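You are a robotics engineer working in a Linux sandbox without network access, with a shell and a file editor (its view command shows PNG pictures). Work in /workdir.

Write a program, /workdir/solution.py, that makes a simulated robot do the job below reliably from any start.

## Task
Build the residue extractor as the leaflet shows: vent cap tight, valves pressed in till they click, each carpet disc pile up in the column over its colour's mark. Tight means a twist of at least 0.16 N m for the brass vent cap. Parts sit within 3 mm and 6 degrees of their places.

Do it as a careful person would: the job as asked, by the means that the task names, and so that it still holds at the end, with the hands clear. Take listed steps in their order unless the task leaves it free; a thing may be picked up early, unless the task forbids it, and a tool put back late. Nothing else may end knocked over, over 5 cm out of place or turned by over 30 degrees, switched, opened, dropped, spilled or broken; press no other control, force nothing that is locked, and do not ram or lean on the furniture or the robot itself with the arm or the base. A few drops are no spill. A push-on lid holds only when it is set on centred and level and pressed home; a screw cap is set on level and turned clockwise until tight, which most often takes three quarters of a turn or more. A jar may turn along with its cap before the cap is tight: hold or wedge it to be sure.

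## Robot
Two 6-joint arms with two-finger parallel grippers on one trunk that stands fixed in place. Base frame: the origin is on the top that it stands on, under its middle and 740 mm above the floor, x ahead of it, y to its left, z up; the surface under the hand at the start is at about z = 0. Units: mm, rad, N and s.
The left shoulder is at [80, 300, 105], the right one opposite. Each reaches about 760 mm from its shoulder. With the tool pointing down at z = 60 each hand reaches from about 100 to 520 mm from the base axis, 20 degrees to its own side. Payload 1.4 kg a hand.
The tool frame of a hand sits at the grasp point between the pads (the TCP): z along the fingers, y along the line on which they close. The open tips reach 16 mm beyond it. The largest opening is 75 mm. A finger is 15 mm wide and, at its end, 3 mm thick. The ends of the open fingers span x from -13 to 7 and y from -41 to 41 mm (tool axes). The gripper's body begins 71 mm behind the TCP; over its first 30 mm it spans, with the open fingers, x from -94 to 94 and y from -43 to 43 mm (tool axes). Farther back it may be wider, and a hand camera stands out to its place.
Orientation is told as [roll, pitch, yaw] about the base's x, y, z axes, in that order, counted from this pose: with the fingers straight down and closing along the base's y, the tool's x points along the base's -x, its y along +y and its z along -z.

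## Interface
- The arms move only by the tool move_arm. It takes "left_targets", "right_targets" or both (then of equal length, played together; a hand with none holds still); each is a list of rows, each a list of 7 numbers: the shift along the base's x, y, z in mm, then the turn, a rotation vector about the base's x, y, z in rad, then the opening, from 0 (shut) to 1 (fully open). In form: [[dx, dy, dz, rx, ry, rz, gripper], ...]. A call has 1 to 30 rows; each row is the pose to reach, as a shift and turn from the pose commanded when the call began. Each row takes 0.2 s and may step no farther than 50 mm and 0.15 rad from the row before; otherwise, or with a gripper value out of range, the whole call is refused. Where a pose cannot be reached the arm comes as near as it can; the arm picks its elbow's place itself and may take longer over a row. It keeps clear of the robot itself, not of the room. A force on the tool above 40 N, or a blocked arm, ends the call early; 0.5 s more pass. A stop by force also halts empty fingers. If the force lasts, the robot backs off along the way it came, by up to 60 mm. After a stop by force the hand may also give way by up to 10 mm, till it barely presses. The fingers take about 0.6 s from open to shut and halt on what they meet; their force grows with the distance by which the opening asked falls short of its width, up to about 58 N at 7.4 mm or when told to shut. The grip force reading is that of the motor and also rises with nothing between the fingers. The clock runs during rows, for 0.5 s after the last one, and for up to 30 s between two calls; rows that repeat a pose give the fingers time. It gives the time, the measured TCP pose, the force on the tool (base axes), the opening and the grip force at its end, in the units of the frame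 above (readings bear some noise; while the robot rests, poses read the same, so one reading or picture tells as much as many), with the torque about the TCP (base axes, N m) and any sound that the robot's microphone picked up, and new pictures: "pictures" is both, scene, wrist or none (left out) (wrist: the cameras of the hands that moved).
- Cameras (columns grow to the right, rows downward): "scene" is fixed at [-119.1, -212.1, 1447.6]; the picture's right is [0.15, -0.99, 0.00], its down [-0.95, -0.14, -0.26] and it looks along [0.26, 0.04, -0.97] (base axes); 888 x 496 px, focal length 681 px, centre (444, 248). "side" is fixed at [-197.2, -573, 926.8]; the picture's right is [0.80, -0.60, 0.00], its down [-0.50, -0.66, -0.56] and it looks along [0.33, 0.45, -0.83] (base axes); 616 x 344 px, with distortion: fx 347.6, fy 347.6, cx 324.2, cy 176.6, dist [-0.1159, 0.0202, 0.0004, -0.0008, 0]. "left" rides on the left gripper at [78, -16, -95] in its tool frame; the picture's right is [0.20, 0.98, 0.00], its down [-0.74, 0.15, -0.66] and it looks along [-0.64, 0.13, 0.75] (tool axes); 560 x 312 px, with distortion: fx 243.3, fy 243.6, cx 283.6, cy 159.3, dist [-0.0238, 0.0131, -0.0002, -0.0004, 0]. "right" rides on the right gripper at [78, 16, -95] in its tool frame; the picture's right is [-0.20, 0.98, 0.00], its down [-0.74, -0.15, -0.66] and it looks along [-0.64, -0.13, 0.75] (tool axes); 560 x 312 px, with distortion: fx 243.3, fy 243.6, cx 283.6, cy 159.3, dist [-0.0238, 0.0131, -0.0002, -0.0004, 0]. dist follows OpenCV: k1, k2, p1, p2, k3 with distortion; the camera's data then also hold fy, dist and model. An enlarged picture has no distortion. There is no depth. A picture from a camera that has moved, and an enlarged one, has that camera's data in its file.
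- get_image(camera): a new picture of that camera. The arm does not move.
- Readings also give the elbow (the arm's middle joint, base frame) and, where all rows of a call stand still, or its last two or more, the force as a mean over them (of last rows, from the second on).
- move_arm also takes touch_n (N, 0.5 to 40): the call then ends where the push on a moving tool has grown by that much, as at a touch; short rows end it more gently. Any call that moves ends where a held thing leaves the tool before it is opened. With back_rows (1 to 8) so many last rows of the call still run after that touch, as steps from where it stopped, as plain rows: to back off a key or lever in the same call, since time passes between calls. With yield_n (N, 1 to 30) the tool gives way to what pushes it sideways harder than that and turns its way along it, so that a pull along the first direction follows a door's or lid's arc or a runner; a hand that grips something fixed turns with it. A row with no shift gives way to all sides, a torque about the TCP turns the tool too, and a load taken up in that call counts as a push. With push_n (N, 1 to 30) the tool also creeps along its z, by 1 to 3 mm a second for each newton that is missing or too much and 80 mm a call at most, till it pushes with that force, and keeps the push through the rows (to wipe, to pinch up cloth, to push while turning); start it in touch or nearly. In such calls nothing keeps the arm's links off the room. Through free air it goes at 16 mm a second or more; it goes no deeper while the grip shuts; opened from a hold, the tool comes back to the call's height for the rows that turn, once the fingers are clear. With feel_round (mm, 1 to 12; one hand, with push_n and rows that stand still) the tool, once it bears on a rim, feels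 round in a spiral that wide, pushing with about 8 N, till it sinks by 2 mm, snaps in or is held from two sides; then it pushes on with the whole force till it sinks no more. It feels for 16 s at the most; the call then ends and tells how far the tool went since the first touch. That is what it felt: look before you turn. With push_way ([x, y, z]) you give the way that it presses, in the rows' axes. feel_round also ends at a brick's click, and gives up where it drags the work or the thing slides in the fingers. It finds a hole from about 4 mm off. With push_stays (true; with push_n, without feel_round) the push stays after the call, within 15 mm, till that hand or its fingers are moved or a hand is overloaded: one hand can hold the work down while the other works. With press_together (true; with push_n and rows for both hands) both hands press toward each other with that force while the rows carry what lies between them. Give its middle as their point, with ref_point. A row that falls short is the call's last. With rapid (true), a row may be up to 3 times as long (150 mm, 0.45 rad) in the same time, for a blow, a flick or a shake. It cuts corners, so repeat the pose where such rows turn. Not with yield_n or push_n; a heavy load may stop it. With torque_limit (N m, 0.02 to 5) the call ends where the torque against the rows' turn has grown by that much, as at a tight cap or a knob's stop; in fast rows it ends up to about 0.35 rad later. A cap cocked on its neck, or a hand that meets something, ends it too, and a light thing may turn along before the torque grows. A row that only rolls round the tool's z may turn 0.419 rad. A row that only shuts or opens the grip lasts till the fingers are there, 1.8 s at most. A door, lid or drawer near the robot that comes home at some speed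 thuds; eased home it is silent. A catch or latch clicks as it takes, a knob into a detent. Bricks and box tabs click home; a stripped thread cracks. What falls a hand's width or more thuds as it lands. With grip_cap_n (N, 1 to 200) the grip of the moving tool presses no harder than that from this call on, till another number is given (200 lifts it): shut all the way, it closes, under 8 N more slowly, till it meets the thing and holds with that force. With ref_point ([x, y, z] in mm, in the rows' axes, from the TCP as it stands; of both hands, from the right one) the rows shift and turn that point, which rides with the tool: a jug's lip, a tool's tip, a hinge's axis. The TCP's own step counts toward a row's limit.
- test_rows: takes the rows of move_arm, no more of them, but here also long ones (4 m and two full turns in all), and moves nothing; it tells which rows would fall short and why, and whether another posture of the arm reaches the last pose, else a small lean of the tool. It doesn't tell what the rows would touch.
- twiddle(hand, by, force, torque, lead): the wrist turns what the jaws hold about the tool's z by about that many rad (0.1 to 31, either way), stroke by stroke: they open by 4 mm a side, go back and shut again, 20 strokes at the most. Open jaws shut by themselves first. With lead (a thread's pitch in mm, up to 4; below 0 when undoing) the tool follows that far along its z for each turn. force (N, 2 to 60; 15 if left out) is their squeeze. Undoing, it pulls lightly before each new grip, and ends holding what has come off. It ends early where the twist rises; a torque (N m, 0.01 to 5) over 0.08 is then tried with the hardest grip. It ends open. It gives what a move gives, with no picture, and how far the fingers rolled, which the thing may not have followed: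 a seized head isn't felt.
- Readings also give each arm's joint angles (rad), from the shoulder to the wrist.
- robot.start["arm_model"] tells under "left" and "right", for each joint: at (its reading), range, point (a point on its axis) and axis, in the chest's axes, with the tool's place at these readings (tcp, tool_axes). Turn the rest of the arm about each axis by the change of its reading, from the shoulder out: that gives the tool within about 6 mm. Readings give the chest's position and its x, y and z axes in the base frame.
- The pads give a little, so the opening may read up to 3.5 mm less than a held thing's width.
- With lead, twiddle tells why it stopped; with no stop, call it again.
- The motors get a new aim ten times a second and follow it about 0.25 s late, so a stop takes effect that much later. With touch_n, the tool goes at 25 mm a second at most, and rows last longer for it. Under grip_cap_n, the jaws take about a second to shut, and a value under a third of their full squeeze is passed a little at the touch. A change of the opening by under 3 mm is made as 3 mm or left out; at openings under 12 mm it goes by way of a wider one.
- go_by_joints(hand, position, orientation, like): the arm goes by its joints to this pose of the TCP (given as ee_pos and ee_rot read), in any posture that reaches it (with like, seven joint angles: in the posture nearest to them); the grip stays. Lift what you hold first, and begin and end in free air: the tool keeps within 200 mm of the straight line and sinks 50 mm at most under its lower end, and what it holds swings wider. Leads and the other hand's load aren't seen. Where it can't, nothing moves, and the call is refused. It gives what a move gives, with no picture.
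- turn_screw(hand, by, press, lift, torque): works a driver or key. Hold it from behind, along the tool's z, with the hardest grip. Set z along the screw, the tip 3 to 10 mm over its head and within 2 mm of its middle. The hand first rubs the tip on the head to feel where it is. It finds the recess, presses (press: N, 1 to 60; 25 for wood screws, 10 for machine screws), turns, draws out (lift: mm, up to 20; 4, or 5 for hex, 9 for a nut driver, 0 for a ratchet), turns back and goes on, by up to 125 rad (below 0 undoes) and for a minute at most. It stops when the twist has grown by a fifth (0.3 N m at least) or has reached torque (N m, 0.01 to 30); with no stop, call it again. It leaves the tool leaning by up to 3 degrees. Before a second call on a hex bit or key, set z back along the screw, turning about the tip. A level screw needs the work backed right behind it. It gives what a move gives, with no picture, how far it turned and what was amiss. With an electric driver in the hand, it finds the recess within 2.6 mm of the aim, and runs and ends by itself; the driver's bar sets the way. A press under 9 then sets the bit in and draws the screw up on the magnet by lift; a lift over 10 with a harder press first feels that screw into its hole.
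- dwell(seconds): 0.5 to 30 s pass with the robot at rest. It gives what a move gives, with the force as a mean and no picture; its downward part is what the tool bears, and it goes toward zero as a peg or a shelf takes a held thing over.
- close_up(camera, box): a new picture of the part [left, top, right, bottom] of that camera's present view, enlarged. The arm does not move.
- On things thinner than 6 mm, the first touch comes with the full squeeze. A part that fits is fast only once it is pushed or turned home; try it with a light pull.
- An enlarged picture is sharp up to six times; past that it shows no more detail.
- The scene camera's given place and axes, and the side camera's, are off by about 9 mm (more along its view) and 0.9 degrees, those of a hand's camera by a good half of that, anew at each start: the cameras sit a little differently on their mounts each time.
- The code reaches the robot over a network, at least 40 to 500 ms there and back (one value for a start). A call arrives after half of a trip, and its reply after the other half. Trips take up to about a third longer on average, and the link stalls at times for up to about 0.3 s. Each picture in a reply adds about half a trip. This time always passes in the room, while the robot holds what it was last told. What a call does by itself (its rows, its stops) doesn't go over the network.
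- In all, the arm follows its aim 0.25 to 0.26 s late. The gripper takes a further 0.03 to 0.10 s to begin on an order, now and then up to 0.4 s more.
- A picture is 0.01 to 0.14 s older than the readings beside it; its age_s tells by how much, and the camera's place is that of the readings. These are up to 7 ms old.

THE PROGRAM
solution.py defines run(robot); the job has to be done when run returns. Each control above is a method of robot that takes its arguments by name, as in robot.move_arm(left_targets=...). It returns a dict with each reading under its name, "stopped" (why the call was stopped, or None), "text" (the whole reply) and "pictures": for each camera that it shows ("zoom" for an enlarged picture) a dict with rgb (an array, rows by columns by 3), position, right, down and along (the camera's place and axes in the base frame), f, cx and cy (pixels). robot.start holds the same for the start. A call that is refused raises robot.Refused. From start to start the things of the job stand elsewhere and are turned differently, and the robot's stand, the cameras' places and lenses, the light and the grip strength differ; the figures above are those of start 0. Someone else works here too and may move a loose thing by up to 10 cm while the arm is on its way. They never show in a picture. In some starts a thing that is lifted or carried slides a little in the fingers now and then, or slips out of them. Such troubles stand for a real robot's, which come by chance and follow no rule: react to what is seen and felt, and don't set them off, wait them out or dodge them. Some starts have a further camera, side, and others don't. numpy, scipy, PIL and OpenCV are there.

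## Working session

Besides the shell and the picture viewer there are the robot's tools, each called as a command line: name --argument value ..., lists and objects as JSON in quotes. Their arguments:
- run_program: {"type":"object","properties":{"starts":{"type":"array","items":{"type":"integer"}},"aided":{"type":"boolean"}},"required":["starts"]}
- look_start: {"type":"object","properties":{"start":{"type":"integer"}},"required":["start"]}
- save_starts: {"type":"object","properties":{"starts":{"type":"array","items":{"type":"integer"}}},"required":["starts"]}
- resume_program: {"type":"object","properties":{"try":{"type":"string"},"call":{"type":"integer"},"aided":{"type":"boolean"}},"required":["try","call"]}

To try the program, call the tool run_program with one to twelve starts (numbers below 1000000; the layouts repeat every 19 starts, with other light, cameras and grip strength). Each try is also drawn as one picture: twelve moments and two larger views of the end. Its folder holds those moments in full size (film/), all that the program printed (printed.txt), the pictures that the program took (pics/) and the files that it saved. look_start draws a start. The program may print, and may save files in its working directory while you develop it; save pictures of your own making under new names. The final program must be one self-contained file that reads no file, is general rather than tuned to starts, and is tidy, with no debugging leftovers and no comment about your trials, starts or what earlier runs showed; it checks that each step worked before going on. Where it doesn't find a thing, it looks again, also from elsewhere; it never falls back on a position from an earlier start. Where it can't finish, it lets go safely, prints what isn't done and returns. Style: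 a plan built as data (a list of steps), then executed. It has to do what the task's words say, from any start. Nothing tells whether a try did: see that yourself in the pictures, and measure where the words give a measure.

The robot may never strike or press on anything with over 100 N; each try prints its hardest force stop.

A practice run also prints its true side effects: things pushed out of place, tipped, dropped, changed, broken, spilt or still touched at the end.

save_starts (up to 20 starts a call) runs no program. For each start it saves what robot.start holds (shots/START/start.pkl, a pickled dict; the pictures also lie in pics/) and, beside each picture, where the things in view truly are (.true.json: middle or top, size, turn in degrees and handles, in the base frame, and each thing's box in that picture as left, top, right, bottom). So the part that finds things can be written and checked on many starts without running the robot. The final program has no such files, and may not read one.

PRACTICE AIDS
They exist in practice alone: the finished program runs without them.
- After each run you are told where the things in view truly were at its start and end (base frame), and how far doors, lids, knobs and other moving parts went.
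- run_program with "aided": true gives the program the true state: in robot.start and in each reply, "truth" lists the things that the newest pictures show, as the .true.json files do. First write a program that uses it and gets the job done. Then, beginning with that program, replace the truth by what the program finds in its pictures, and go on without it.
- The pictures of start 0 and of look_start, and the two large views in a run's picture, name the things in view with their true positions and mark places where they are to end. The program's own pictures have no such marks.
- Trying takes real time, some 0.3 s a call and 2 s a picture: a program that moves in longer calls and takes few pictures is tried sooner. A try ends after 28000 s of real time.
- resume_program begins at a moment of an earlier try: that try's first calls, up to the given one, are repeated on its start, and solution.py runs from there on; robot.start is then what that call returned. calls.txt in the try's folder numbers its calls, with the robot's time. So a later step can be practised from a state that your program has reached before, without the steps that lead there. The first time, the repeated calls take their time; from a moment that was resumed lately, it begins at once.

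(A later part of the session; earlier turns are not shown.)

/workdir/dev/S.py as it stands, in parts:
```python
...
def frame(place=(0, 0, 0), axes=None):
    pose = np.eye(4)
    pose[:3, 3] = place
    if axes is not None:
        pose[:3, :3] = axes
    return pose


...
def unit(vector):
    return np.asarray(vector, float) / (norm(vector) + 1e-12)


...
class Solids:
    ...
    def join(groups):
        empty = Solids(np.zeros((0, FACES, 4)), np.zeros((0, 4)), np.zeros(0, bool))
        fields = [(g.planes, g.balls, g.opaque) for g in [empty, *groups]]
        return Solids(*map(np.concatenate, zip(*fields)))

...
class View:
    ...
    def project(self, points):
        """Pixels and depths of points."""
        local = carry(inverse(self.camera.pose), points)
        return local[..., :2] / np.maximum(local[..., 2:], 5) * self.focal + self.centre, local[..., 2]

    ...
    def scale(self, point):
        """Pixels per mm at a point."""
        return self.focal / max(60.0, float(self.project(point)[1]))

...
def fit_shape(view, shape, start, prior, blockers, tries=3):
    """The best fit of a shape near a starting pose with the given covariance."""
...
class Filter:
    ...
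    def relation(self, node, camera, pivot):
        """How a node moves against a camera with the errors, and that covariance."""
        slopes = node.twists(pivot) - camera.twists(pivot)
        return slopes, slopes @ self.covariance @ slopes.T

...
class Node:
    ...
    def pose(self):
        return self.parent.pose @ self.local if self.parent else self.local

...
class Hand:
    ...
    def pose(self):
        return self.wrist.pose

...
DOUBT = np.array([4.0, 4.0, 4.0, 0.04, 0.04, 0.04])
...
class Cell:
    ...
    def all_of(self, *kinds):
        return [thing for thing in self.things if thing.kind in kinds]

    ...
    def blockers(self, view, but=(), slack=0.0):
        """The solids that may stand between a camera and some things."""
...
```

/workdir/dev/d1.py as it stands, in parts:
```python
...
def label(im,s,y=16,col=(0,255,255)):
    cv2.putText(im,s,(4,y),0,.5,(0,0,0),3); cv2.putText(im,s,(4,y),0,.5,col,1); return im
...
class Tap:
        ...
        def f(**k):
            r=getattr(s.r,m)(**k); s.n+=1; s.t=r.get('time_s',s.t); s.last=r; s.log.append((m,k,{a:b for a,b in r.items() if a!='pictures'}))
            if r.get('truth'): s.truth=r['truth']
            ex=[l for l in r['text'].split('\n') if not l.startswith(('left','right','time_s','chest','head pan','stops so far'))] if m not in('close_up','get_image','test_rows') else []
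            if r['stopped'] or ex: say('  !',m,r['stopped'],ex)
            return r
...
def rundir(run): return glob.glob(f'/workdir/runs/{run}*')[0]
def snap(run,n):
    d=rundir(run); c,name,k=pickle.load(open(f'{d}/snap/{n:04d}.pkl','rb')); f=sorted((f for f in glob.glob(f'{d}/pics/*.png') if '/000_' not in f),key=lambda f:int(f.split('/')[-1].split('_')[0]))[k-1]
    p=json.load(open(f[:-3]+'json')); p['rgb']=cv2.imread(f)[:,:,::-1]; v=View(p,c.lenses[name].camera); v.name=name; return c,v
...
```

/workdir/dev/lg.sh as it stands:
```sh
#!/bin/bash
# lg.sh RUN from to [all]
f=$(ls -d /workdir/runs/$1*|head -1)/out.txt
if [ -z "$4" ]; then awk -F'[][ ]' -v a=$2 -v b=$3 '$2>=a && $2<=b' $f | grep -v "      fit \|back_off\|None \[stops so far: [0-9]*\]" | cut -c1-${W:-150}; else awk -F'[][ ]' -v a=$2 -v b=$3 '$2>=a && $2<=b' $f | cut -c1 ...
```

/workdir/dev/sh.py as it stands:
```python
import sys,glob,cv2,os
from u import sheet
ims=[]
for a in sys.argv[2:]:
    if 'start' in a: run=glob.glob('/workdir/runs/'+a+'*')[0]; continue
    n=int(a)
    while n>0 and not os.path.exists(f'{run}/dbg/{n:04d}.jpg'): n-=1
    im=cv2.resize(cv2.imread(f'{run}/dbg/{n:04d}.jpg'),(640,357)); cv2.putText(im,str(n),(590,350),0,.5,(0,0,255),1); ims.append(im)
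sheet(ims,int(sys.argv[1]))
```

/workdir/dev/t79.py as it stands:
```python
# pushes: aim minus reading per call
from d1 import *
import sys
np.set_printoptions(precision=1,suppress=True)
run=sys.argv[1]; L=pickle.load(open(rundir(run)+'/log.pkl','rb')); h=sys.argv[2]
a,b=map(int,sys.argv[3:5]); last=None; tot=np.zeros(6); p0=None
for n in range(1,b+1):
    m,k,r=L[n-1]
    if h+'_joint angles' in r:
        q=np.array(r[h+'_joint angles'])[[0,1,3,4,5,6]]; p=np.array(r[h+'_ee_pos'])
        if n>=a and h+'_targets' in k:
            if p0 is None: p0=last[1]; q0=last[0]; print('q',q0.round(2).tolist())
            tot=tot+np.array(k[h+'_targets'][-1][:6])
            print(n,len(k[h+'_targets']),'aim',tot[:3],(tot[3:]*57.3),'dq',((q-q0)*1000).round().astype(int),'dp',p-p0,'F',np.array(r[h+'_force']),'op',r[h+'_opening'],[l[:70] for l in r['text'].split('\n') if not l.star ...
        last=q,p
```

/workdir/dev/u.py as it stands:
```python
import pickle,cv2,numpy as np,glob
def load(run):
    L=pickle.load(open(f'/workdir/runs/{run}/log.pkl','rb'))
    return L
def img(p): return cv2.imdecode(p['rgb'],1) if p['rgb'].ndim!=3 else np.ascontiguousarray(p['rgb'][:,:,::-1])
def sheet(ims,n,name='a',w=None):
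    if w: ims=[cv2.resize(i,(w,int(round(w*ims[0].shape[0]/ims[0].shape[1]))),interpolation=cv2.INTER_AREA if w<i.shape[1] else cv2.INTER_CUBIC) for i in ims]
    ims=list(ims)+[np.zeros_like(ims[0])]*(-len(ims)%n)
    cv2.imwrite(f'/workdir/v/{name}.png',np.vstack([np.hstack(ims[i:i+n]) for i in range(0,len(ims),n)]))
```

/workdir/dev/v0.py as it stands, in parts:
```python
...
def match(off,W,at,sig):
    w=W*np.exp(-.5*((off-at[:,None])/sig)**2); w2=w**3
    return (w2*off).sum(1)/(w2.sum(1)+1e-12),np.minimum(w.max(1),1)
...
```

```bash
cd /workdir/dev; cat > t100.py <<'E'
from d1 import *
import re,sys
for run in ['026_start254','026_start247','026_start250','026_start252']:
    seen=set()
    for l in open(rundir(run)+'/out.txt'):
        m=re.match(r'\[(\d+) \d+s\]\s+(fit|NOFIT) (left|right) (lid|rack) ',l)
        if not m: continue
        n,k=int(m[1]),m[4]
        if len(seen)>45 and not (run.endswith('254') and 650<n<710): continue
        try: c,v=snap(run,n)
        except Exception as e: continue
        ts=c.all_of(k)
        if not ts or isinstance(ts[0].parent,Thing): continue
        t=ts[0]; seen.add((n,k))
        prior=c.filter.relation(t,v.camera,t.centre)[1]+np.diag(np.square(DOUBT)); bl=c.blockers(v,[t])
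        fs=[fit_shape(v,t.shape,t.pose@frame((s,0,0)),prior,bl) for s in (0,-40,40)]
        d=max(fs[1].merit,fs[2].merit)-fs[0].merit
        if d>-0.08: print(run[-3:],n,k,'held' if t.held else '',' '.join(f'{f.merit:.2f}/{f.support:.2f}/{f.weakest:.2f}/{f.count}' for f in fs),f'{d:.2f}')
    print(run,len(seen))
E
timeout 550 python t100.py
```

```text
254 34 lid  0.63/0.69/0.54/283 0.60/0.68/0.52/286 0.48/0.55/0.36/270 -0.03
254 34 rack  0.76/0.79/0.72/336 0.74/0.79/0.72/336 0.48/0.55/0.34/359 -0.03
254 41 rack  0.66/0.69/0.62/221 0.39/0.44/0.30/276 0.59/0.66/0.46/121 -0.07
254 54 lid  0.66/0.70/0.60/376 0.64/0.71/0.61/376 0.62/0.71/0.61/376 -0.02
254 54 rack  0.55/0.59/0.50/230 0.53/0.60/0.53/240 0.52/0.59/0.48/230 -0.02
254 248 lid  0.57/0.64/0.44/238 0.60/0.68/0.44/206 0.40/0.46/0.30/271 0.03
254 292 lid  0.60/0.66/0.48/229 0.62/0.70/0.48/224 0.43/0.48/0.33/249 0.02
254 308 lid  0.60/0.66/0.50/228 0.62/0.69/0.46/224 0.44/0.49/0.34/248 0.01
254 325 lid  0.59/0.65/0.47/228 0.62/0.70/0.45/246 0.41/0.46/0.31/267 0.03
254 651 lid  0.61/0.63/0.59/238 0.44/0.47/0.39/219 0.55/0.59/0.49/257 -0.06
254 666 lid  0.40/0.47/0.29/408 0.67/0.68/0.67/388 0.36/0.42/0.25/358 0.27
254 669 lid  0.49/0.52/0.43/235 0.66/0.69/0.62/253 0.32/0.36/0.24/250 0.17
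254 670 lid  0.51/0.55/0.45/334 0.72/0.73/0.69/317 0.34/0.38/0.26/338 0.20
254 673 lid  0.59/0.60/0.57/313 0.71/0.73/0.68/338 0.52/0.54/0.47/311 0.13
254 684 lid held 0.20/0.25/0.13/350 0.62/0.64/0.57/283 0.15/0.20/0.08/280 0.42
254 684 lid held 0.20/0.25/0.13/350 0.62/0.64/0.57/283 0.15/0.20/0.08/280 0.42
254 694 lid held 0.25/0.32/0.14/357 0.54/0.55/0.51/343 0.24/0.31/0.13/369 0.29
254 694 lid held 0.25/0.32/0.14/357 0.54/0.55/0.51/343 0.24/0.31/0.13/369 0.29
254 704 lid held 0.28/0.35/0.17/353 0.55/0.57/0.53/343 0.25/0.31/0.14/371 0.27
254 704 lid held 0.28/0.35/0.17/353 0.55/0.57/0.53/343 0.25/0.31/0.14/371 0.27
026_start254 55
247 52 lid  0.54/0.59/0.48/249 0.53/0.59/0.49/250 0.47/0.57/0.46/260 -0.01
247 52 rack  0.71/0.75/0.64/364 0.68/0.74/0.64/364 0.67/0.75/0.64/364 -0.03
247 69 rack  0.57/0.60/0.52/174 0.48/0.56/0.47/184 0.50/0.57/0.48/172 -0.06
247 69 lid  0.57/0.60/0.54/156 0.57/0.62/0.61/174 0.54/0.60/0.53/153 -0.01
247 74 rack  0.67/0.69/0.65/296 0.53/0.68/0.63/296 0.60/0.68/0.65/295 -0.07
247 84 lid  0.53/0.58/0.46/248 0.51/0.63/0.53/243 0.48/0.53/0.41/200 -0.02
247 87 lid  0.55/0.60/0.48/248 0.39/0.46/0.26/258 0.48/0.52/0.41/200 -0.07
247 94 lid  0.43/0.45/0.38/162 0.29/0.33/0.23/197 0.46/0.49/0.39/124 0.03
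247 98 lid  0.42/0.45/0.38/166 0.29/0.32/0.22/200 0.46/0.49/0.39/124 0.03
247 208 lid  0.61/0.65/0.53/311 0.41/0.48/0.29/324 0.55/0.62/0.40/267 -0.06
247 336 lid  0.56/0.61/0.49/218 0.49/0.57/0.46/209 0.44/0.58/0.43/220 -0.07
247 464 lid  0.53/0.58/0.45/239 0.56/0.62/0.45/199 0.42/0.52/0.23/220 0.02
247 476 lid  0.39/0.43/0.33/203 0.35/0.44/0.35/201 0.26/0.30/0.18/222 -0.04
247 545 lid  0.41/0.45/0.34/112 0.22/0.29/0.10/75 0.36/0.42/0.25/100 -0.05
026_start247 46
250 51 lid  0.56/0.59/0.53/279 0.54/0.59/0.52/279 0.51/0.58/0.50/278 -0.03
250 67 rack  0.39/0.43/0.32/251 0.35/0.42/0.31/262 0.30/0.42/0.28/253 -0.04
250 67 lid  0.65/0.69/0.59/98 0.16/0.19/0.12/51 0.62/0.70/0.63/100 -0.04
250 120 rack  0.76/0.78/0.77/134 0.71/0.77/0.72/129 0.52/0.56/0.45/106 -0.06
250 272 lid  0.31/0.38/0.19/238 0.29/0.38/0.12/167 0.25/0.32/0.14/267 -0.03
250 459 lid  0.31/0.33/0.28/179 0.26/0.29/0.19/169 0.24/0.27/0.20/181 -0.06
026_start250 46
252 94 rack  0.66/0.68/0.61/139 0.39/0.43/0.30/177 0.58/0.69/0.61/139 -0.08
252 201 lid  0.64/0.67/0.58/437 0.40/0.47/0.27/403 0.57/0.63/0.47/372 -0.06
252 202 lid  0.64/0.67/0.59/437 0.40/0.47/0.27/403 0.57/0.63/0.47/372 -0.07
252 542 lid  0.49/0.54/0.41/226 0.44/0.58/0.44/214 0.41/0.49/0.35/224 -0.05
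252 585 lid  0.33/0.38/0.25/178 0.33/0.36/0.29/136 0.22/0.29/0.16/162 -0.00
252 655 lid  0.33/0.37/0.24/179 0.18/0.22/0.11/163 0.26/0.32/0.14/182 -0.06
252 683 lid  0.25/0.30/0.16/176 0.19/0.23/0.11/160 0.26/0.31/0.16/169 0.01
252 815 lid  0.67/0.68/0.67/255 0.67/0.71/0.59/237 0.43/0.48/0.33/239 -0.01
252 816 lid  0.68/0.69/0.68/315 0.62/0.67/0.54/297 0.40/0.45/0.31/326 -0.06
252 818 lid  0.62/0.65/0.57/279 0.64/0.68/0.57/326 0.52/0.58/0.41/280 0.02
026_start252 46
```

```bash
cd /workdir/dev; ./lg.sh 026_start254 1545 1660 | cut -c1-130 | head -70
```

```text
[1545 2042s]     placing column aside 0.56 lean 0.48 depth -3.34 seen [valve lid column]
[1548 2045s]     placing column aside 0.22 lean 1.22 depth 4.33 seen [valve lid column]
[1548 2045s]   enter left [left right] <Seat> -> True
[1553 2051s]       NOFIT left valve m 0.30/0.28 n 12 sur 0 3.0px [-0.  -0.  -0.1  0.  -0.  -0. ]
[1553 2051s]     placing column aside 0.30 lean 0.61 depth 13.48 seen [valve lid column]
[1553 2051s]   verify <Seat> column@[289,13,163] [left right] -> True
[1553 2051s] ===== put column 4 into its valve cpu 123.46
[1557 2051s]   PICK left column@[150,356,33] final lean 32 h 60.50 cost 0.48 0.70
[1562 2071s]   recheck left column@[150,356,33]
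[1563 2071s]       NOFIT left foot m 0.06/0.88 n 37 sur 0 1.0px [-0.2 -0.   0.1  0.   0.   0. ]
[1563 2071s]   confirm left column@[150,356,33] 0.48
[1569 2077s]     steer [-0.5 -0.5  1.5] [-0.2 -0.2  0.1] -> [ 0.1 -0.2  0.2] in 2
[1570 2079s]     pinch 28.10 of 28.80 F 15.90
[1571 2081s]   insert left <Seat> <Stance>
[1575 2095s]   face right <(7, 3)> <function> [[-0.44  0.06  1.55  1.42  0.55 -1.77] [-0.44  0.04  1.68  1.32  0.55 -1.77]] -> Tru
[1575 2095s]   watchers left <Seat> <Stance> -> [left right]
[1577 2095s]       NOFIT right rack m 0.29/0.30 n 284 sur 1 1.0px [-0.6 -0.  -0.3  0.   0.1 -0. ]
[1579 2095s]     placing column aside 4.33 lean 3.12 depth -18.19 seen [column lid valve]
[1579 2095s]   line_up left [left right] <Seat>
[1587 2107s]     steer [ -5.1   0.4 -15.1] [-2.7  1.4 -0. ] -> [-0.7  0.6 -0. ] in 8
[1589 2107s]     placing column aside 1.50 lean 1.05 depth -4.26 seen [column lid valve]
[1591 2111s]     steer [-1.9 -0.5 -1.2] [-0.1  0.5 -0. ] -> [ 0.1 -0.   0.3] in 2
[1593 2111s]     placing column aside 0.79 lean 0.72 depth -2.98 seen [column lid valve]
[1596 2114s]     placing column aside 2.16 lean 0.69 depth -0.28 seen [column lid valve]
[1596 2114s]   enter left [left right] <Seat> -> False
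[1600 2118s]       NOFIT right rack m 0.33/0.32 n 301 sur 1 1.0px [-0.3 -0.3 -0.2 -0.   0.   0. ]
[1602 2118s]     placing column aside 1.28 lean 1.32 depth -4.46 seen [column lid valve]
[1602 2118s]   line_up left [left right] <Seat>
[1606 2126s]     steer [ 0.8  0.  -1.5] [-1.5 -0.9  0. ] -> [-0.2 -0.4 -0.9] in 4
[1608 2126s]     placing column aside 0.34 lean 1.06 depth -3.83 seen [column lid valve]
[1611 2129s]     placing column aside 0.27 lean 1.28 depth 0.13 seen [column lid valve]
[1611 2129s]   enter left [left right] <Seat> -> False
[1615 2133s]       NOFIT right rack m 0.33/0.34 n 301 sur 1 1.0px [-0.2 -0.3 -0.2 -0.1  0.   0. ]
[1617 2133s]     placing column aside 0.99 lean 1.94 depth -3.99 seen [column lid valve]
[1617 2133s]   line_up left [left right] <Seat>
[1620 2139s]     steer [-0.2 -0.8 -1. ] [-2.2 -0.7  0. ] -> [ 0.1  0.1 -0.3] in 3
[1622 2139s]     placing column aside 0.34 lean 0.18 depth -3.23 seen [column lid valve]
[1625 2142s]     placing column aside 1.13 lean 0.78 depth -0.01 seen [column lid valve]
[1625 2142s]   enter left [left right] <Seat> -> False
[1629 2146s]       NOFIT right rack m 0.33/0.33 n 302 sur 1 1.0px [-0.2 -0.3 -0.2 -0.   0.   0. ]
[1631 2146s]     placing column aside 2.63 lean 2.11 depth -5.85 seen [column lid valve]
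[1631 2146s]   line_up left [left right] <Seat>
[1634 2152s]     steer [ 1.   2.3 -2.9] [ 1.5 -1.7 -0. ] -> [-0.  -0.2 -0.1] in 3
[1636 2152s]     placing column aside 1.18 lean 0.85 depth -3.16 seen [column lid valve]
[1640 2158s]     steer [-0.2 -1.  -0.2] [ 0.6 -0.3 -0. ] -> [-0.4 -0.   0.4] in 4
[1642 2158s]     placing column aside 1.12 lean 0.90 depth -2.93 seen [column lid valve]
[1643 2161s]     steer [-1.2 -0.7  0.1] [ 0.6 -0.3 -0. ] -> [0.3 0.3 0.1] in 1
[1645 2161s]     placing column aside 0.77 lean 1.32 depth -2.91 seen [column lid valve]
[1648 2164s]     placing column aside 1.17 lean 0.97 depth 0.78 seen [column lid valve]
[1648 2164s]   enter left [left right] <Seat> -> False
[1652 2168s]       NOFIT right rack m 0.31/0.30 n 302 sur 1 1.0px [-0.3 -0.3 -0.2 -0.   0.   0. ]
[1654 2168s]     placing column aside 2.40 lean 1.52 depth -2.68 seen [column lid valve]
[1654 2168s]   TROUBLE the column would not go in
[1654 2168s] ===== put column 4 into its valve cpu 130.16
[1654 2168s]   recover 0
[1658 2176s]   set_aside left
```

```bash
cd /workdir/dev; python sh.py 2 026_start254 1607 1608 1610 1611 1644 1645; python t79.py 026_start254 left 1608 1611 | head; python t79.py 026_start254 left 1622 1625;  python t79.py 026_start254 left 1645 1648; ./lg.sh 026_start254 1606 1611 all; grep -n "VALVE\|column\|valve" ../src/p3_parts.py | head -20
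```

```text
q [0.42, 0.07, 1.61, 1.37, 0.94, 1.71]
1609 7 aim [ 3.6 -1.  -8.8] [0.7 1.5 0.1] dq [ 4 16  1 -1  0  1] dp [ 1.1 -1.2 -4.6] F [-0.3  0.9  1.4] op 28.1 []
q [0.41, 0.06, 1.63, 1.36, 0.92, 1.7]
1623 7 aim [ 3.2 -1.1 -8.3] [0.7 1.5 0.1] dq [ 0 14  0  0 -1  0] dp [ 1.2 -1.  -3.7] F [-1.2  0.3 -0.3] op 28.1 []
q [0.41, 0.08, 1.61, 1.37, 0.93, 1.66]
1646 7 aim [ 2.8 -1.1 -7.9] [0.6 1.5 0. ] dq [ 0 18  0 -2 -4  0] dp [ 1.7 -1.3 -4.1] F [-0.6  0.2 -0.4] op 28.1 []
[1606 2126s]     steer [ 0.8  0.  -1.5] [-1.5 -0.9  0. ] -> [-0.2 -0.4 -0.9] in 4
[1608 2126s]       fit left lid m 0.84/0.85 n 77 sur 0 3.5px [-0.1  0.  -0.   0.   0.   0. ]
[1608 2126s]       fit left column m 0.70/0.73 n 227 sur 0 5.1px [ 0.  -0.  -0.1  0.2  0.   0. ]
[1608 2126s]       fit right lid m 0.77/0.78 n 170 sur 2 2.9px [-0.1  0.2 -0.1 -0.1  0.   0.1]
[1608 2126s]       fit right valve m 0.65/0.66 n 128 sur 0 2.8px [-0.2 -0.   0.   0.1  0.   0. ]
[1608 2126s]       fit right column m 0.63/0.66 n 236 sur 3 3.0px [ 0.2 -0.2 -0.  -0.7  0.2  0. ]
[1608 2126s]     placing column aside 0.34 lean 1.06 depth -3.83 seen [column lid valve]
[1611 2129s]       fit left lid m 0.81/0.94 n 86 sur 1 3.1px [-0.5 -0.8  0.  -0.1  0.  -0. ]
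[1611 2129s]       fit left column m 0.71/0.44 n 227 sur 0 4.4px [ 0.1  0.2 -0.3  0.6 -0.1 -0. ]
[1611 2129s]       fit right lid m 0.74/0.77 n 181 sur 2 2.8px [-0.1  0.1  0.1 -0.1  0.   0.1]
[1611 2129s]       fit right valve m 0.62/0.66 n 123 sur 0 2.7px [-0.2 -0.1  0.1  0.2  0.2  0. ]
[1611 2129s]       fit right column m 0.62/0.65 n 186 sur 2 2.8px [ 0.1 -0.3  0.8 -0.9  0.2  0. ]
[1611 2129s]     placing column aside 0.27 lean 1.28 depth 0.13 seen [column lid valve]
[1611 2129s]   enter left [left right] <Seat> -> False
10:VALVE_SPIGOT, VALVE_TOP = 11.0, 34.0
53:def valve_shape():
54:    shape = Shape().turned((3.9, 1.5), (3.9, VALVE_SPIGOT), (9.4, VALVE_SPIGOT), (9.5, VALVE_TOP))
56:    shape.round_patch(("teal",), (7, VALVE_TOP), facing=1).round_patch(("teal",), (7, VALVE_SPIGOT), facing=-1)
57:    return shape.rings((2.6, 0), (9.4, VALVE_SPIGOT), (9.6, 19), (9.5, VALVE_TOP), (4.9, VALVE_TOP))
60:def column_shape():
124:SHAPES = {"base": base_shape(), "rack": rack_shape(), "lid": lid_shape(), "valve": valve_shape(),
125:          "column": column_shape(), "vial": vial_shape(), "disc": disc_shape(), "cap": cap_shape(),
```

View /workdir/v/a.png

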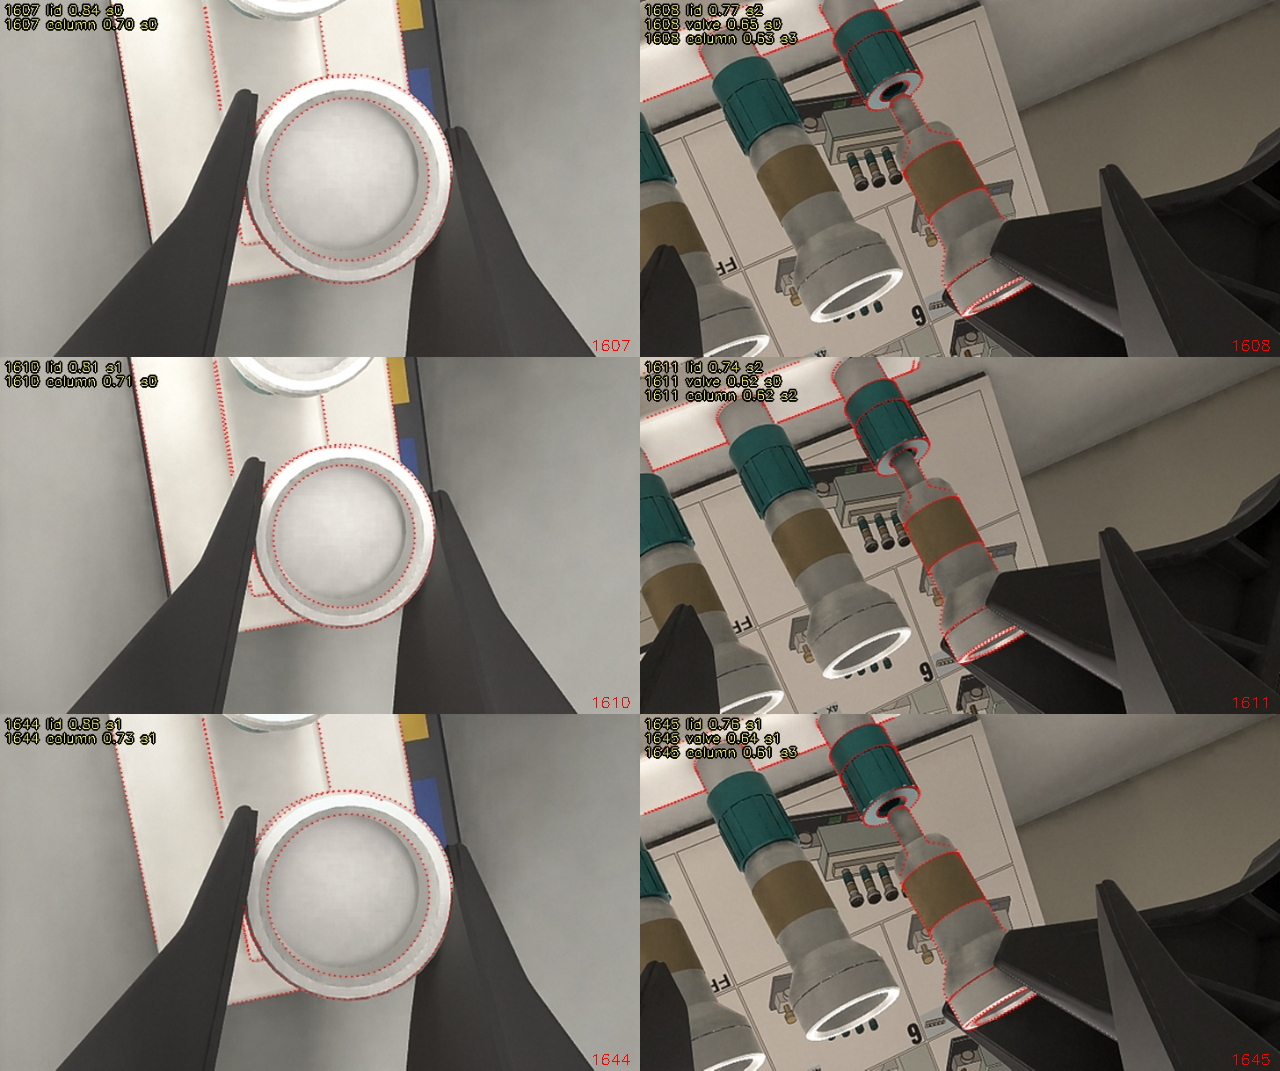

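```bash
cd /workdir/dev; sed -n 60,70p ../src/p3_parts.py; cat > t101.py <<'E'
from d1 import *
import sys
run=sys.argv[1]; ims=[]
for n in map(int,sys.argv[2:]):
    c,v=snap(run,n); h=[h for h in c.hands if h.load][0]; t=h.load
    p=v.project(t.pose[:3,3])[0]; s=v.scale(t.pose[:3,3]); r=int(16*s)
    im=cv2.getRectSubPix(np.ascontiguousarray(v.image[:,:,::-1]),(2*r,2*r),tuple(map(float,p))); im=cv2.resize(im,(320,320),interpolation=cv2.INTER_CUBIC)
    w=unit(v.eye-t.pose[:3,3]); label(im,f'{n} {w.round(2)}'); ims.append(im)
while len(ims)%4: ims.append(ims[0]*0)
cv2.imwrite('/workdir/v/a.png',np.vstack([np.hstack(ims[i:i+4]) for i in range(0,len(ims),4)]))
E
python t101.py 026_start254 1593 1608 1622 1645 1596 1611 1625 1648
```

```text
def column_shape():
    shape = Shape().turned((3.4, 1), (3.4, 13), (9.5, 19), (9.5, 47.4), (14.4, 54.6), (14.4, CUP_RIM))
    shape.round_patch(("tan",), (9.5, 26), (9.5, 33)).round_patch(NEUTRAL, (14.4, 59), (14.4, 63))
    shape.round_patch(("white", "grey"), (12.8, CUP_RIM), facing=1)
    return shape.rings((3, 0), (9.5, 21.3), (9.5, 37.5), (14.4, CUP_FLOOR), (14.4, CUP_RIM), (11.2, CUP_RIM))


def vial_shape():
    shape = Shape().turned((11, 0), (11, 36.4), opaque=False).turned((11, 36.4), (11, 47.5))
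    shape.turned((11, 47.5), (11, 56), opaque=False)
    shape.round_patch(NEUTRAL, (11, 12), (11, 24), (11, 42)).round_patch(NEUTRAL, (4, 56), (8, 56), facing=1)
```

View /workdir/v/a.png

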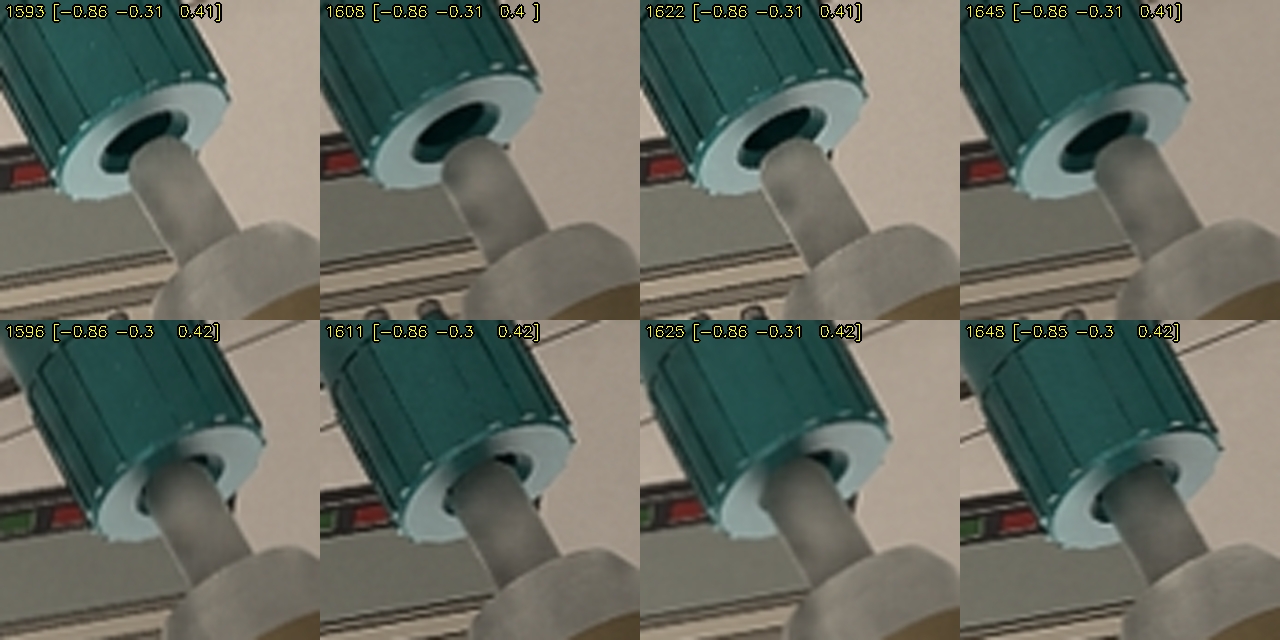

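```bash
cd /workdir/dev; for r in 252 253 255 250; do echo == $r; grep -n "TROUBLE\|SKIP" ../runs/026_start$r/out.txt | cut -d: -f2- | cut -c1-110; done
```

```text
== 252
[704 840s]   TROUBLE no way was found to bring a vial to its place
[733 902s]   TROUBLE no way was found to bring a vial to its place
[754 947s]   TROUBLE no way was found to bring a vial to its place
[775 992s]   TROUBLE no way was found to bring a vial to its place
[796 1037s]   TROUBLE no way was found to bring a vial to its place
[796 1037s]   SKIPPING put vial 4 into the rack
[1389 1678s]   TROUBLE the fingers have missed the column
== 253
[299 349s]   TROUBLE the cap would not go in
[684 881s]   TROUBLE the lid is no longer where it was
[783 1012s]   TROUBLE no free path for the right arm
[1033 1300s]   TROUBLE the column is no longer where it was
[1157 1456s]   TROUBLE the fingers have missed the column
== 255
[628 766s]   TROUBLE the fingers did not close on the valve as they should
[781 897s]   TROUBLE the valve is no longer where it was
[905 1001s]   TROUBLE there is no room for the fingers at the valve
[1045 1085s]   TROUBLE no way was found to bring a valve to its place
[1092 1100s]   TROUBLE no way was found to bring a valve to its place
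[1137 1117s]   TROUBLE no way was found to bring a valve to its place
[1183 1133s]   TROUBLE no way was found to bring a valve to its place
[1228 1150s]   TROUBLE no way was found to bring a valve to its place
[1228 1150s]   SKIPPING set valve 4 into its port
[1647 1476s]   TROUBLE there is no room for the fingers at the disc
[1745 1503s]   TROUBLE the disc is no longer where it was
[2176 1608s]   TROUBLE no way was found to bring a disc to its place
[2304 1684s]   TROUBLE there is no room for the fingers at the disc
[2304 1684s]   SKIPPING put the yellow disc into its column
[2440 1771s]   TROUBLE the disc would not go in
[2573 1894s]   TROUBLE the disc would not go in
== 250
[252 283s]   TROUBLE the cap would not go in
[388 492s]   TROUBLE the rack is no longer where it was
[1008 1121s]   TROUBLE the fingers have missed the valve
[1121 1152s]   TROUBLE the right arm did not get where it was sent
[1633 1577s]   TROUBLE no free path for the right arm
[1757 1678s]   TROUBLE the left arm cannot keep to a straight line
[1781 1724s]   TROUBLE the fingers did not close on the disc as they should
[1811 1777s]   TROUBLE the fingers did not close on the disc as they should
[1811 1777s]   SKIPPING put the blue disc into its column
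```

```bash
cd /workdir/dev; ./lg.sh 026_start252 1375 1389 all | cut -c1-125; ./lg.sh 026_start253 1145 1157 all | cut -c1-125; ./lg.sh 026_start250 996 1008 all| cut -c1-125; ./lg.sh 026_start255 615 628 all | cut -c1-125; python sh.py 3 026_start252 1387 1389 026_start253 1155 1157 026_start250 1006 1008 026_start255 623 625 627
```

```text
[1381 1653s]   PICK right column@[147,249,33] final lean 40 h 60.50 cost 0.44 0.20
[1385 1675s]   recheck right column@[147,249,33]
[1386 1675s]       fit right foot m 0.72/0.84 n 30 sur 1 1.0px [-0.6 -0.8 -1.2 -0.1  0.1  0.1]
[1386 1675s]   confirm right column@[147,249,33] 0.48
[1387 1675s]       fit right column m 0.58/0.62 n 304 sur 6 3.9px [ 0.6 -0.7  1.6  0.7  0.7 -0.1]
[1389 1678s]       fit right column m 0.58/0.61 n 318 sur 3 3.4px [-0.4  0.4  2.7  0.1  0.1  0.1]
[1389 1678s]   TROUBLE the fingers have missed the column
[1389 1678s] ===== put column 4 into its valve cpu 159.26
[1389 1678s]   recover 0
[1145 1438s]   ! move_arm None [stops so far: 2]
[1146 1439s]   ! move_arm None [stops so far: 2]
[1147 1442s]   ! move_arm None [stops so far: 2]
[1149 1442s]       fit right lid m 0.65/0.62 n 93 sur 2 2.7px [-0.3  0.2  0.9  0.1 -0.1  0.3]
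[1149 1442s]       fit right column m 0.66/0.67 n 247 sur 1 3.3px [ 0.6  0.4 -0.4  1.8  0.8  0. ]
[1149 1442s]       fit left lid m 0.36/0.49 n 100 sur 1 2.9px [-0.2  0.  -0.2  0.1  0.1 -0.1]
[1149 1442s]       fit left valve m 0.57/0.56 n 101 sur 1 2.8px [ 0.2  0.1  0.1 -0.1 -0.2  0. ]
[1149 1442s]       fit left column m 0.61/0.67 n 289 sur 1 2.9px [ 0.3 -0.1  0.3 -0.1  0.3  0. ]
[1149 1442s]     placing column aside 0.58 lean 1.69 depth 13.60 seen [lid column valve]
[1149 1442s]   verify <Seat> column@[299,-88,163] [right left] -> True
[1149 1442s] ===== put column 3 into its valve cpu 119.87
[1149 1442s]   PICK right column@[250,260,33] final lean 40 h 60.50 cost 0.05 0.11
[1150 1443s]   ! go_by_joints None [stops so far: 2]
[1151 1448s]   ! move_arm None [stops so far: 2]
[1152 1448s]   ! go_by_joints None [stops so far: 2]
[1153 1453s]   ! move_arm None [stops so far: 2]
[1153 1453s]   recheck right column@[250,260,33]
[1154 1453s]   confirm right column@[250,260,33] 0.48
[1155 1453s]       fit right column m 0.56/0.57 n 336 sur 4 3.5px [-0.2  1.   2.2 -0.2  0.5  0.3]
[1156 1456s]   ! move_arm None [stops so far: 2]
[1157 1456s]       fit right column m 0.52/0.56 n 331 sur 13 3.3px [-3.  -0.1  2.5  0.4 -0.5  0.5]
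[1157 1456s]   TROUBLE the fingers have missed the column
[1157 1456s] ===== put column 3 into its valve cpu 120.22
[1157 1456s]   recover 0
[996 1102s]   ! move_arm None [stops so far: 1]
[997 1105s]   ! move_arm None [stops so far: 1]
[998 1106s]   ! go_by_joints None [stops so far: 1]
[999 1112s]   ! move_arm None [stops so far: 1]
[1000 1115s]   ! move_arm None [stops so far: 1]
[1001 1115s]   ! go_by_joints None [stops so far: 1]
[1002 1116s]   ! move_arm None [stops so far: 1]
[1002 1116s]   recheck left valve@[135,199,10]
[1003 1116s]       fit left foot m 0.71/0.93 n 58 sur 13 1.3px [ 2.4  2.1  0.9  0.2 -0.3 -0.6]
[1003 1116s]   confirm left valve@[135,199,10] 0.48
[1004 1116s]       fit left valve m 0.51/0.56 n 279 sur 11 4.9px [-0.3  0.7  1.5  0.1 -0.3  0.9]
[1006 1119s]   ! move_arm None [stops so far: 1]
[1007 1121s]   ! move_arm None [stops so far: 1]
[1008 1121s]       fit left valve m 0.00/0.58 WIDE n 255 sur 13 5.4px [-0.8 12.7  1.4  0.3 -0.9  3.8]
[1008 1121s]   TROUBLE the fingers have missed the valve
[1008 1121s] ===== set valve 4 into its port cpu 99.85
[1008 1121s]   recover 0
[615 752s]   confirm left valve@[535,248,9] 0.48
[616 752s]       fit left valve m 0.75/0.77 n 249 sur 6 4.7px [-3.2  0.2 -3.3  0.7  1.2 -0.4]
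[616 752s]       fit left column m 0.63/0.65 n 196 sur 3 1.8px [-0.8 -0.3  0.7 -0.6  0.2  0.1]
[620 757s]       fit left valve m 0.59/0.59 n 255 sur 6 5.2px [-2.   2.  -1.8  0.3  0.6  0.1]
[627 765s]     steer [ 6.5 -1.8  0.7] [-0.3 -2.   0.1] -> [-0.7  0.  -4.1] in 7
[628 766s]     pinch 0.00 of 19 F 45.00
[628 766s]   TROUBLE the fingers did not close on the valve as they should
[628 766s] ===== set valve 1 into its port cpu 76.03
[628 766s]   recover 0
```

View /workdir/v/a.png

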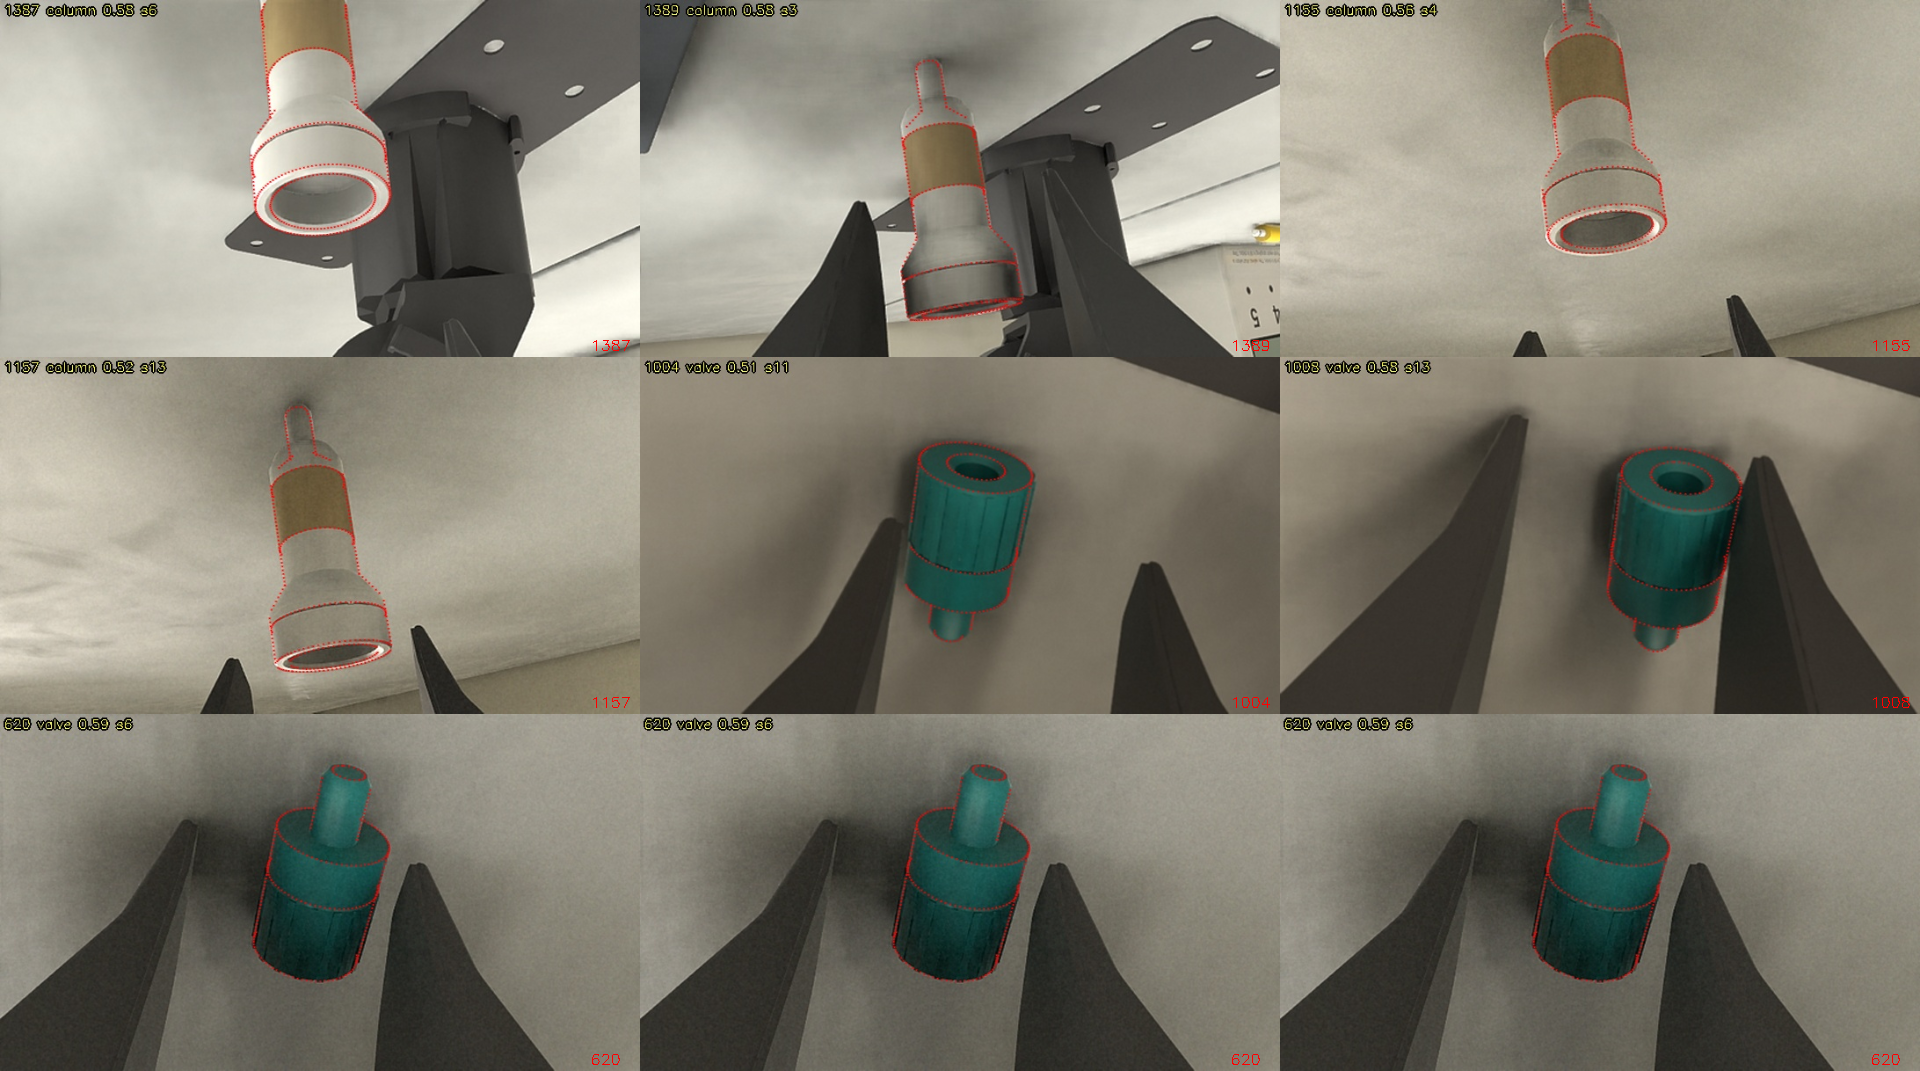

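```bash
cd /workdir/dev; python t79.py 026_start255 left 616 628; ./lg.sh 026_start255 600 616 | grep PICK;  ./lg.sh 026_start252 600 735 | grep -v "NOFIT\|inspect\|face\|steer\|placing\|line_up\|watchers\|sightings" | cut -c1-120 | tail -32; cat t50.py
```

```text
q [0.27, 0.97, 0.69, 1.26, 1.78, -0.6]
617 8 aim [ -3.1   1.4 -32.6] [ 0.3  1.1 -0. ] dq [ -3  -3 140 -71  -4  -2] dp [-12.5   4.3 -33.9] F [ 9.7 -3.9  2.7] op 36.0 []
619 4 aim [  4.2  -2.  -29.6] [-0.2 -1.3 -0.1] dq [ -3  -8 147 -77  -4  -2] dp [-12.5   4.3 -33.8] F [11.2 -3.9  5.1] op 36.0 []
621 4 aim [  3.6  -0.3 -31. ] [-0.2 -0.7  0. ] dq [ -5  -8 142 -87  -4  -2] dp [ -9.1   4.4 -31.9] F [ 6.5 -2.8  2.1] op 36.0 []
622 2 aim [  5.2  -0.6 -30.2] [-0.6 -1.   0. ] dq [  -5  -14  151 -115  -11   -2] dp [ -4.1   2.6 -32.7] F [-6.1  1.5 -2.6] op 36.0 []
623 2 aim [  5.3  -0.3 -28.1] [-0.7 -1.4  0.7] dq [  -5  -10  147 -110  -11    5] dp [ -5.2   2.6 -32.8] F [ 9.2 -1.9  3.3] op 36.0 []
624 2 aim [  6.5  -1.  -25.8] [-1.  -1.9  0.8] dq [  -5  -10  149 -110  -11    7] dp [ -5.4   2.5 -32.8] F [ 4.7 -1.4  0.3] op 36.0 []
625 2 aim [  6.5  -1.6 -24.9] [-1.2 -1.9  0.6] dq [  -5  -15  131 -110  -14    5] dp [ -1.5   0.6 -26.4] F [-0.6 -0.1 -0.4] op 36.0 []
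626 2 aim [  7.1  -1.6 -24.1] [-1.  -2.   0.6] dq [ -5 -15 128 -91 -12   5] dp [ -5.    1.5 -26. ] F [ 2.  -0.8 -0.2] op 36.0 []
627 2 aim [  7.   -1.6 -27.4] [-0.8 -1.6  0.3] dq [ -5 -14 126 -94 -12  -2] dp [ -3.5   1.7 -26.1] F [ 3.5 -1.5  0.9] op 36.0 []
628 2 aim [  7.   -1.6 -27.4] [-0.8 -1.6  0.3] dq [ -2 -31 124 -82  -7  -2] dp [ -5.1   1.5 -17.3] F [ 3.2 -1.8  0.7] op 0.0 []
[609 737s]   PICK left valve@[535,248,9] final lean 88 h 27 cost 0.21 2.33
[602 761s]   verify <Seat> vial@[289,8,47] [right left] -> True
[602 761s] ===== put vial 3 into the rack cpu 114.10
[634 761s]   PICK right vial@[32,-114,28] final lean 24 h 45 cost 0.02 0.26
[638 777s]   recheck right vial@[32,-114,28]
[639 777s]   confirm right vial@[32,-114,28] 0.48
[647 787s]     pinch 21.10 of 22 F 19.70
[648 788s]   insert right <Seat> <Stance>
[679 822s]   enter right [right left] <Seat> -> False
[693 833s]   enter right [right left] <Seat> -> True
[698 840s]   verify <Seat> vial@[289,-32,46] [right left] -> True
[698 840s] ===== put vial 4 into the rack cpu 119.54
[704 840s]   clearing_trip [vial@[78,386,28]]
[704 840s]   doubt [ 77.81 386.34  28.04] 40
[704 840s]   TROUBLE no way was found to bring a vial to its place
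[704 840s] ===== put vial 4 into the rack cpu 121.70
[704 840s]   recover 0
[711 861s]   complete
[711 861s]   visit [523.35 269.04  32.55] [[-674.38   -2.33 1353.07] [-124.71   42.31  207.83]]
[714 866s]   confirm left column@[523,269,33]
[715 866s]   visit [ 77.67 386.26  28.03] [[-227.67 -118.73 1357.51]]
[721 882s]   visit [ 77.68 386.26  28.03] [[-227.67 -118.73 1357.51]]
[733 902s]   clearing_trip [vial@[78,386,28]]
[733 902s]   doubt [ 77.68 386.25  28.03] 40
[733 902s]   TROUBLE no way was found to bring a vial to its place
[733 902s] ===== put vial 4 into the rack cpu 124.80
[733 902s]   recover 0
from d1 import *
import d1,sys
from multiprocessing import Pool
NT=[0]
def permits(h,path,op):
    NT[0]+=1; return 0 if min(Space(h.cell,h,postures=[h.cell.parking(h.cell.other(h))]).gaps(q,op)[2] for q in path)>float(os.environ.get('GAP',5)) else math.inf
S.Hand.objection=permits
def load(d):
    lay=int(d.split('start')[1])%19
    if os.path.exists(d+'/scout.pkl'):
        s=pickle.load(open(d+'/scout.pkl','rb')); c=s.cell; s.unsettled=False
        T=truth_of(lay); c.things=[t for t in c.things if t.kind not in('rack','lid','vial','column','disc')]
        for tt in T:
            k,p=truthpose(tt)
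            if k=='valve': continue
            if k in RESTING_TILTS and tt['tilt']>60: p=shifted(resting(k,min(RESTING_TILTS[k],key=lambda x:abs(x-tt['tilt'])),np.radians(tt['yaw'])),np.array(tt['centre'])*[1,1,0])
            t=Thing(c.filter,k,p,[1]*3+[.01]*3); c.things.append(t)
            if k=='disc': t.pile=np.array(TINTS[tt['name'].split()[0]])
        return s
    s=pickle.load(open(sorted(glob.glob(d+'/cp/*.pkl'))[0],'rb')).scout
    for t in s.cell.all_of('cap'): t.put(shifted(resting('cap',0),t.centre*[1,1,0]),t.sigmas)
    return s
def setq(h,q): h.wrist.joints=h.wrist.reading_for(q); h.wrist.correct(np.zeros(30))
def dry(s,name):
    for h in s.cell.hands: h.mishaps=[]
    c=s.cell; F=Fitter(s); out=[]; NT[0]=0; t0=time.process_time(); n=0
    def pick(tr):
        setq(c.other(tr.hand),c.parking(c.other(tr.hand))); F.tr=tr
        out.append(f'{tr.thing.kind[:3]}{tr.hand.name[0].upper()}{"" if tr.final else "~"}{math.degrees(tr.grip.lean):.0f}:{tr.take.cost:.1f}+{tr.put.cost:.1f}')
    def end(h,st): setq(h,solve_joints(h.side,st.above))
    def set_down(h,st): F.tr.thing.put(st.part,[1]*6); F.tr.thing.put(*settled(F.tr.thing)); end(h,st)
    def insert(h,seat,st): t=F.tr.thing; t.put(F.entry(seat,np.mean(seat.depths)),[1]*6,F.supports(seat)[-1]); F.filled[seat]=t; end(h,st); seat.snaps and F.fastened.add(seat)
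    def reach(h,t,g,st): out.append(f'[{h.name[0].upper()}{math.degrees(g.lean):.0f}:{st.cost:.1f}]'); end(h,st); raise StopIteration
    F.porter.pick=pick; F.porter.set_down=set_down; F.insert=insert; F.porter.reach=reach; s.complete=lambda:0
    bs=F.best_stroke
    def best(cap): r=bs(cap); out.append(f'stroke{len(r[2])}'); return r
    F.best_stroke=best; bad=0
    for st in make_plan(PILES):
        for i in range(7):
            if st.is_done(F): break
            try: st.skill(F,st.seat); n+=1
            except StopIteration:
                F.fastened.add(st.seat); t=F.filled[st.seat]; t.put(F.entry(st.seat,11),[1]*6,t.parent)
            except Trouble as e:
                out.append(f'\n   !!{st.title}: {e} {[fmt(t) for t in F.candidates(st.seat)]}\n'); bad=1
                if st.skill is Fitter.install:
                    t=(F.candidates(st.seat) or [Thing(c.filter,st.seat.kind,np.eye(4),[1]*6)])[0]; t.put(F.entry(st.seat,np.mean(st.seat.depths)),[1]*6,F.supports(st.seat)[-1]); F.filled[st.seat]=t
                else: F.fastened.add(st.seat)
        else: out.append('\n !!LOOP\n')
    return f'{name} trips {n} tests {NT[0]} cpu {time.process_time()-t0:.0f} '+' '.join(out)
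def job(d):
    try: return dry(load(d),d.split('/')[-1]+f' L{int(d.split("start")[1])%19}')
    except Exception: return d+traceback.format_exc()[-700:]
if __name__=='__main__':
    for r in Pool(2).imap(job,[d for a in sys.argv[1:] for d in sorted(glob.glob(f'/workdir/runs/{a}*'))]): print(r,flush=True)
```

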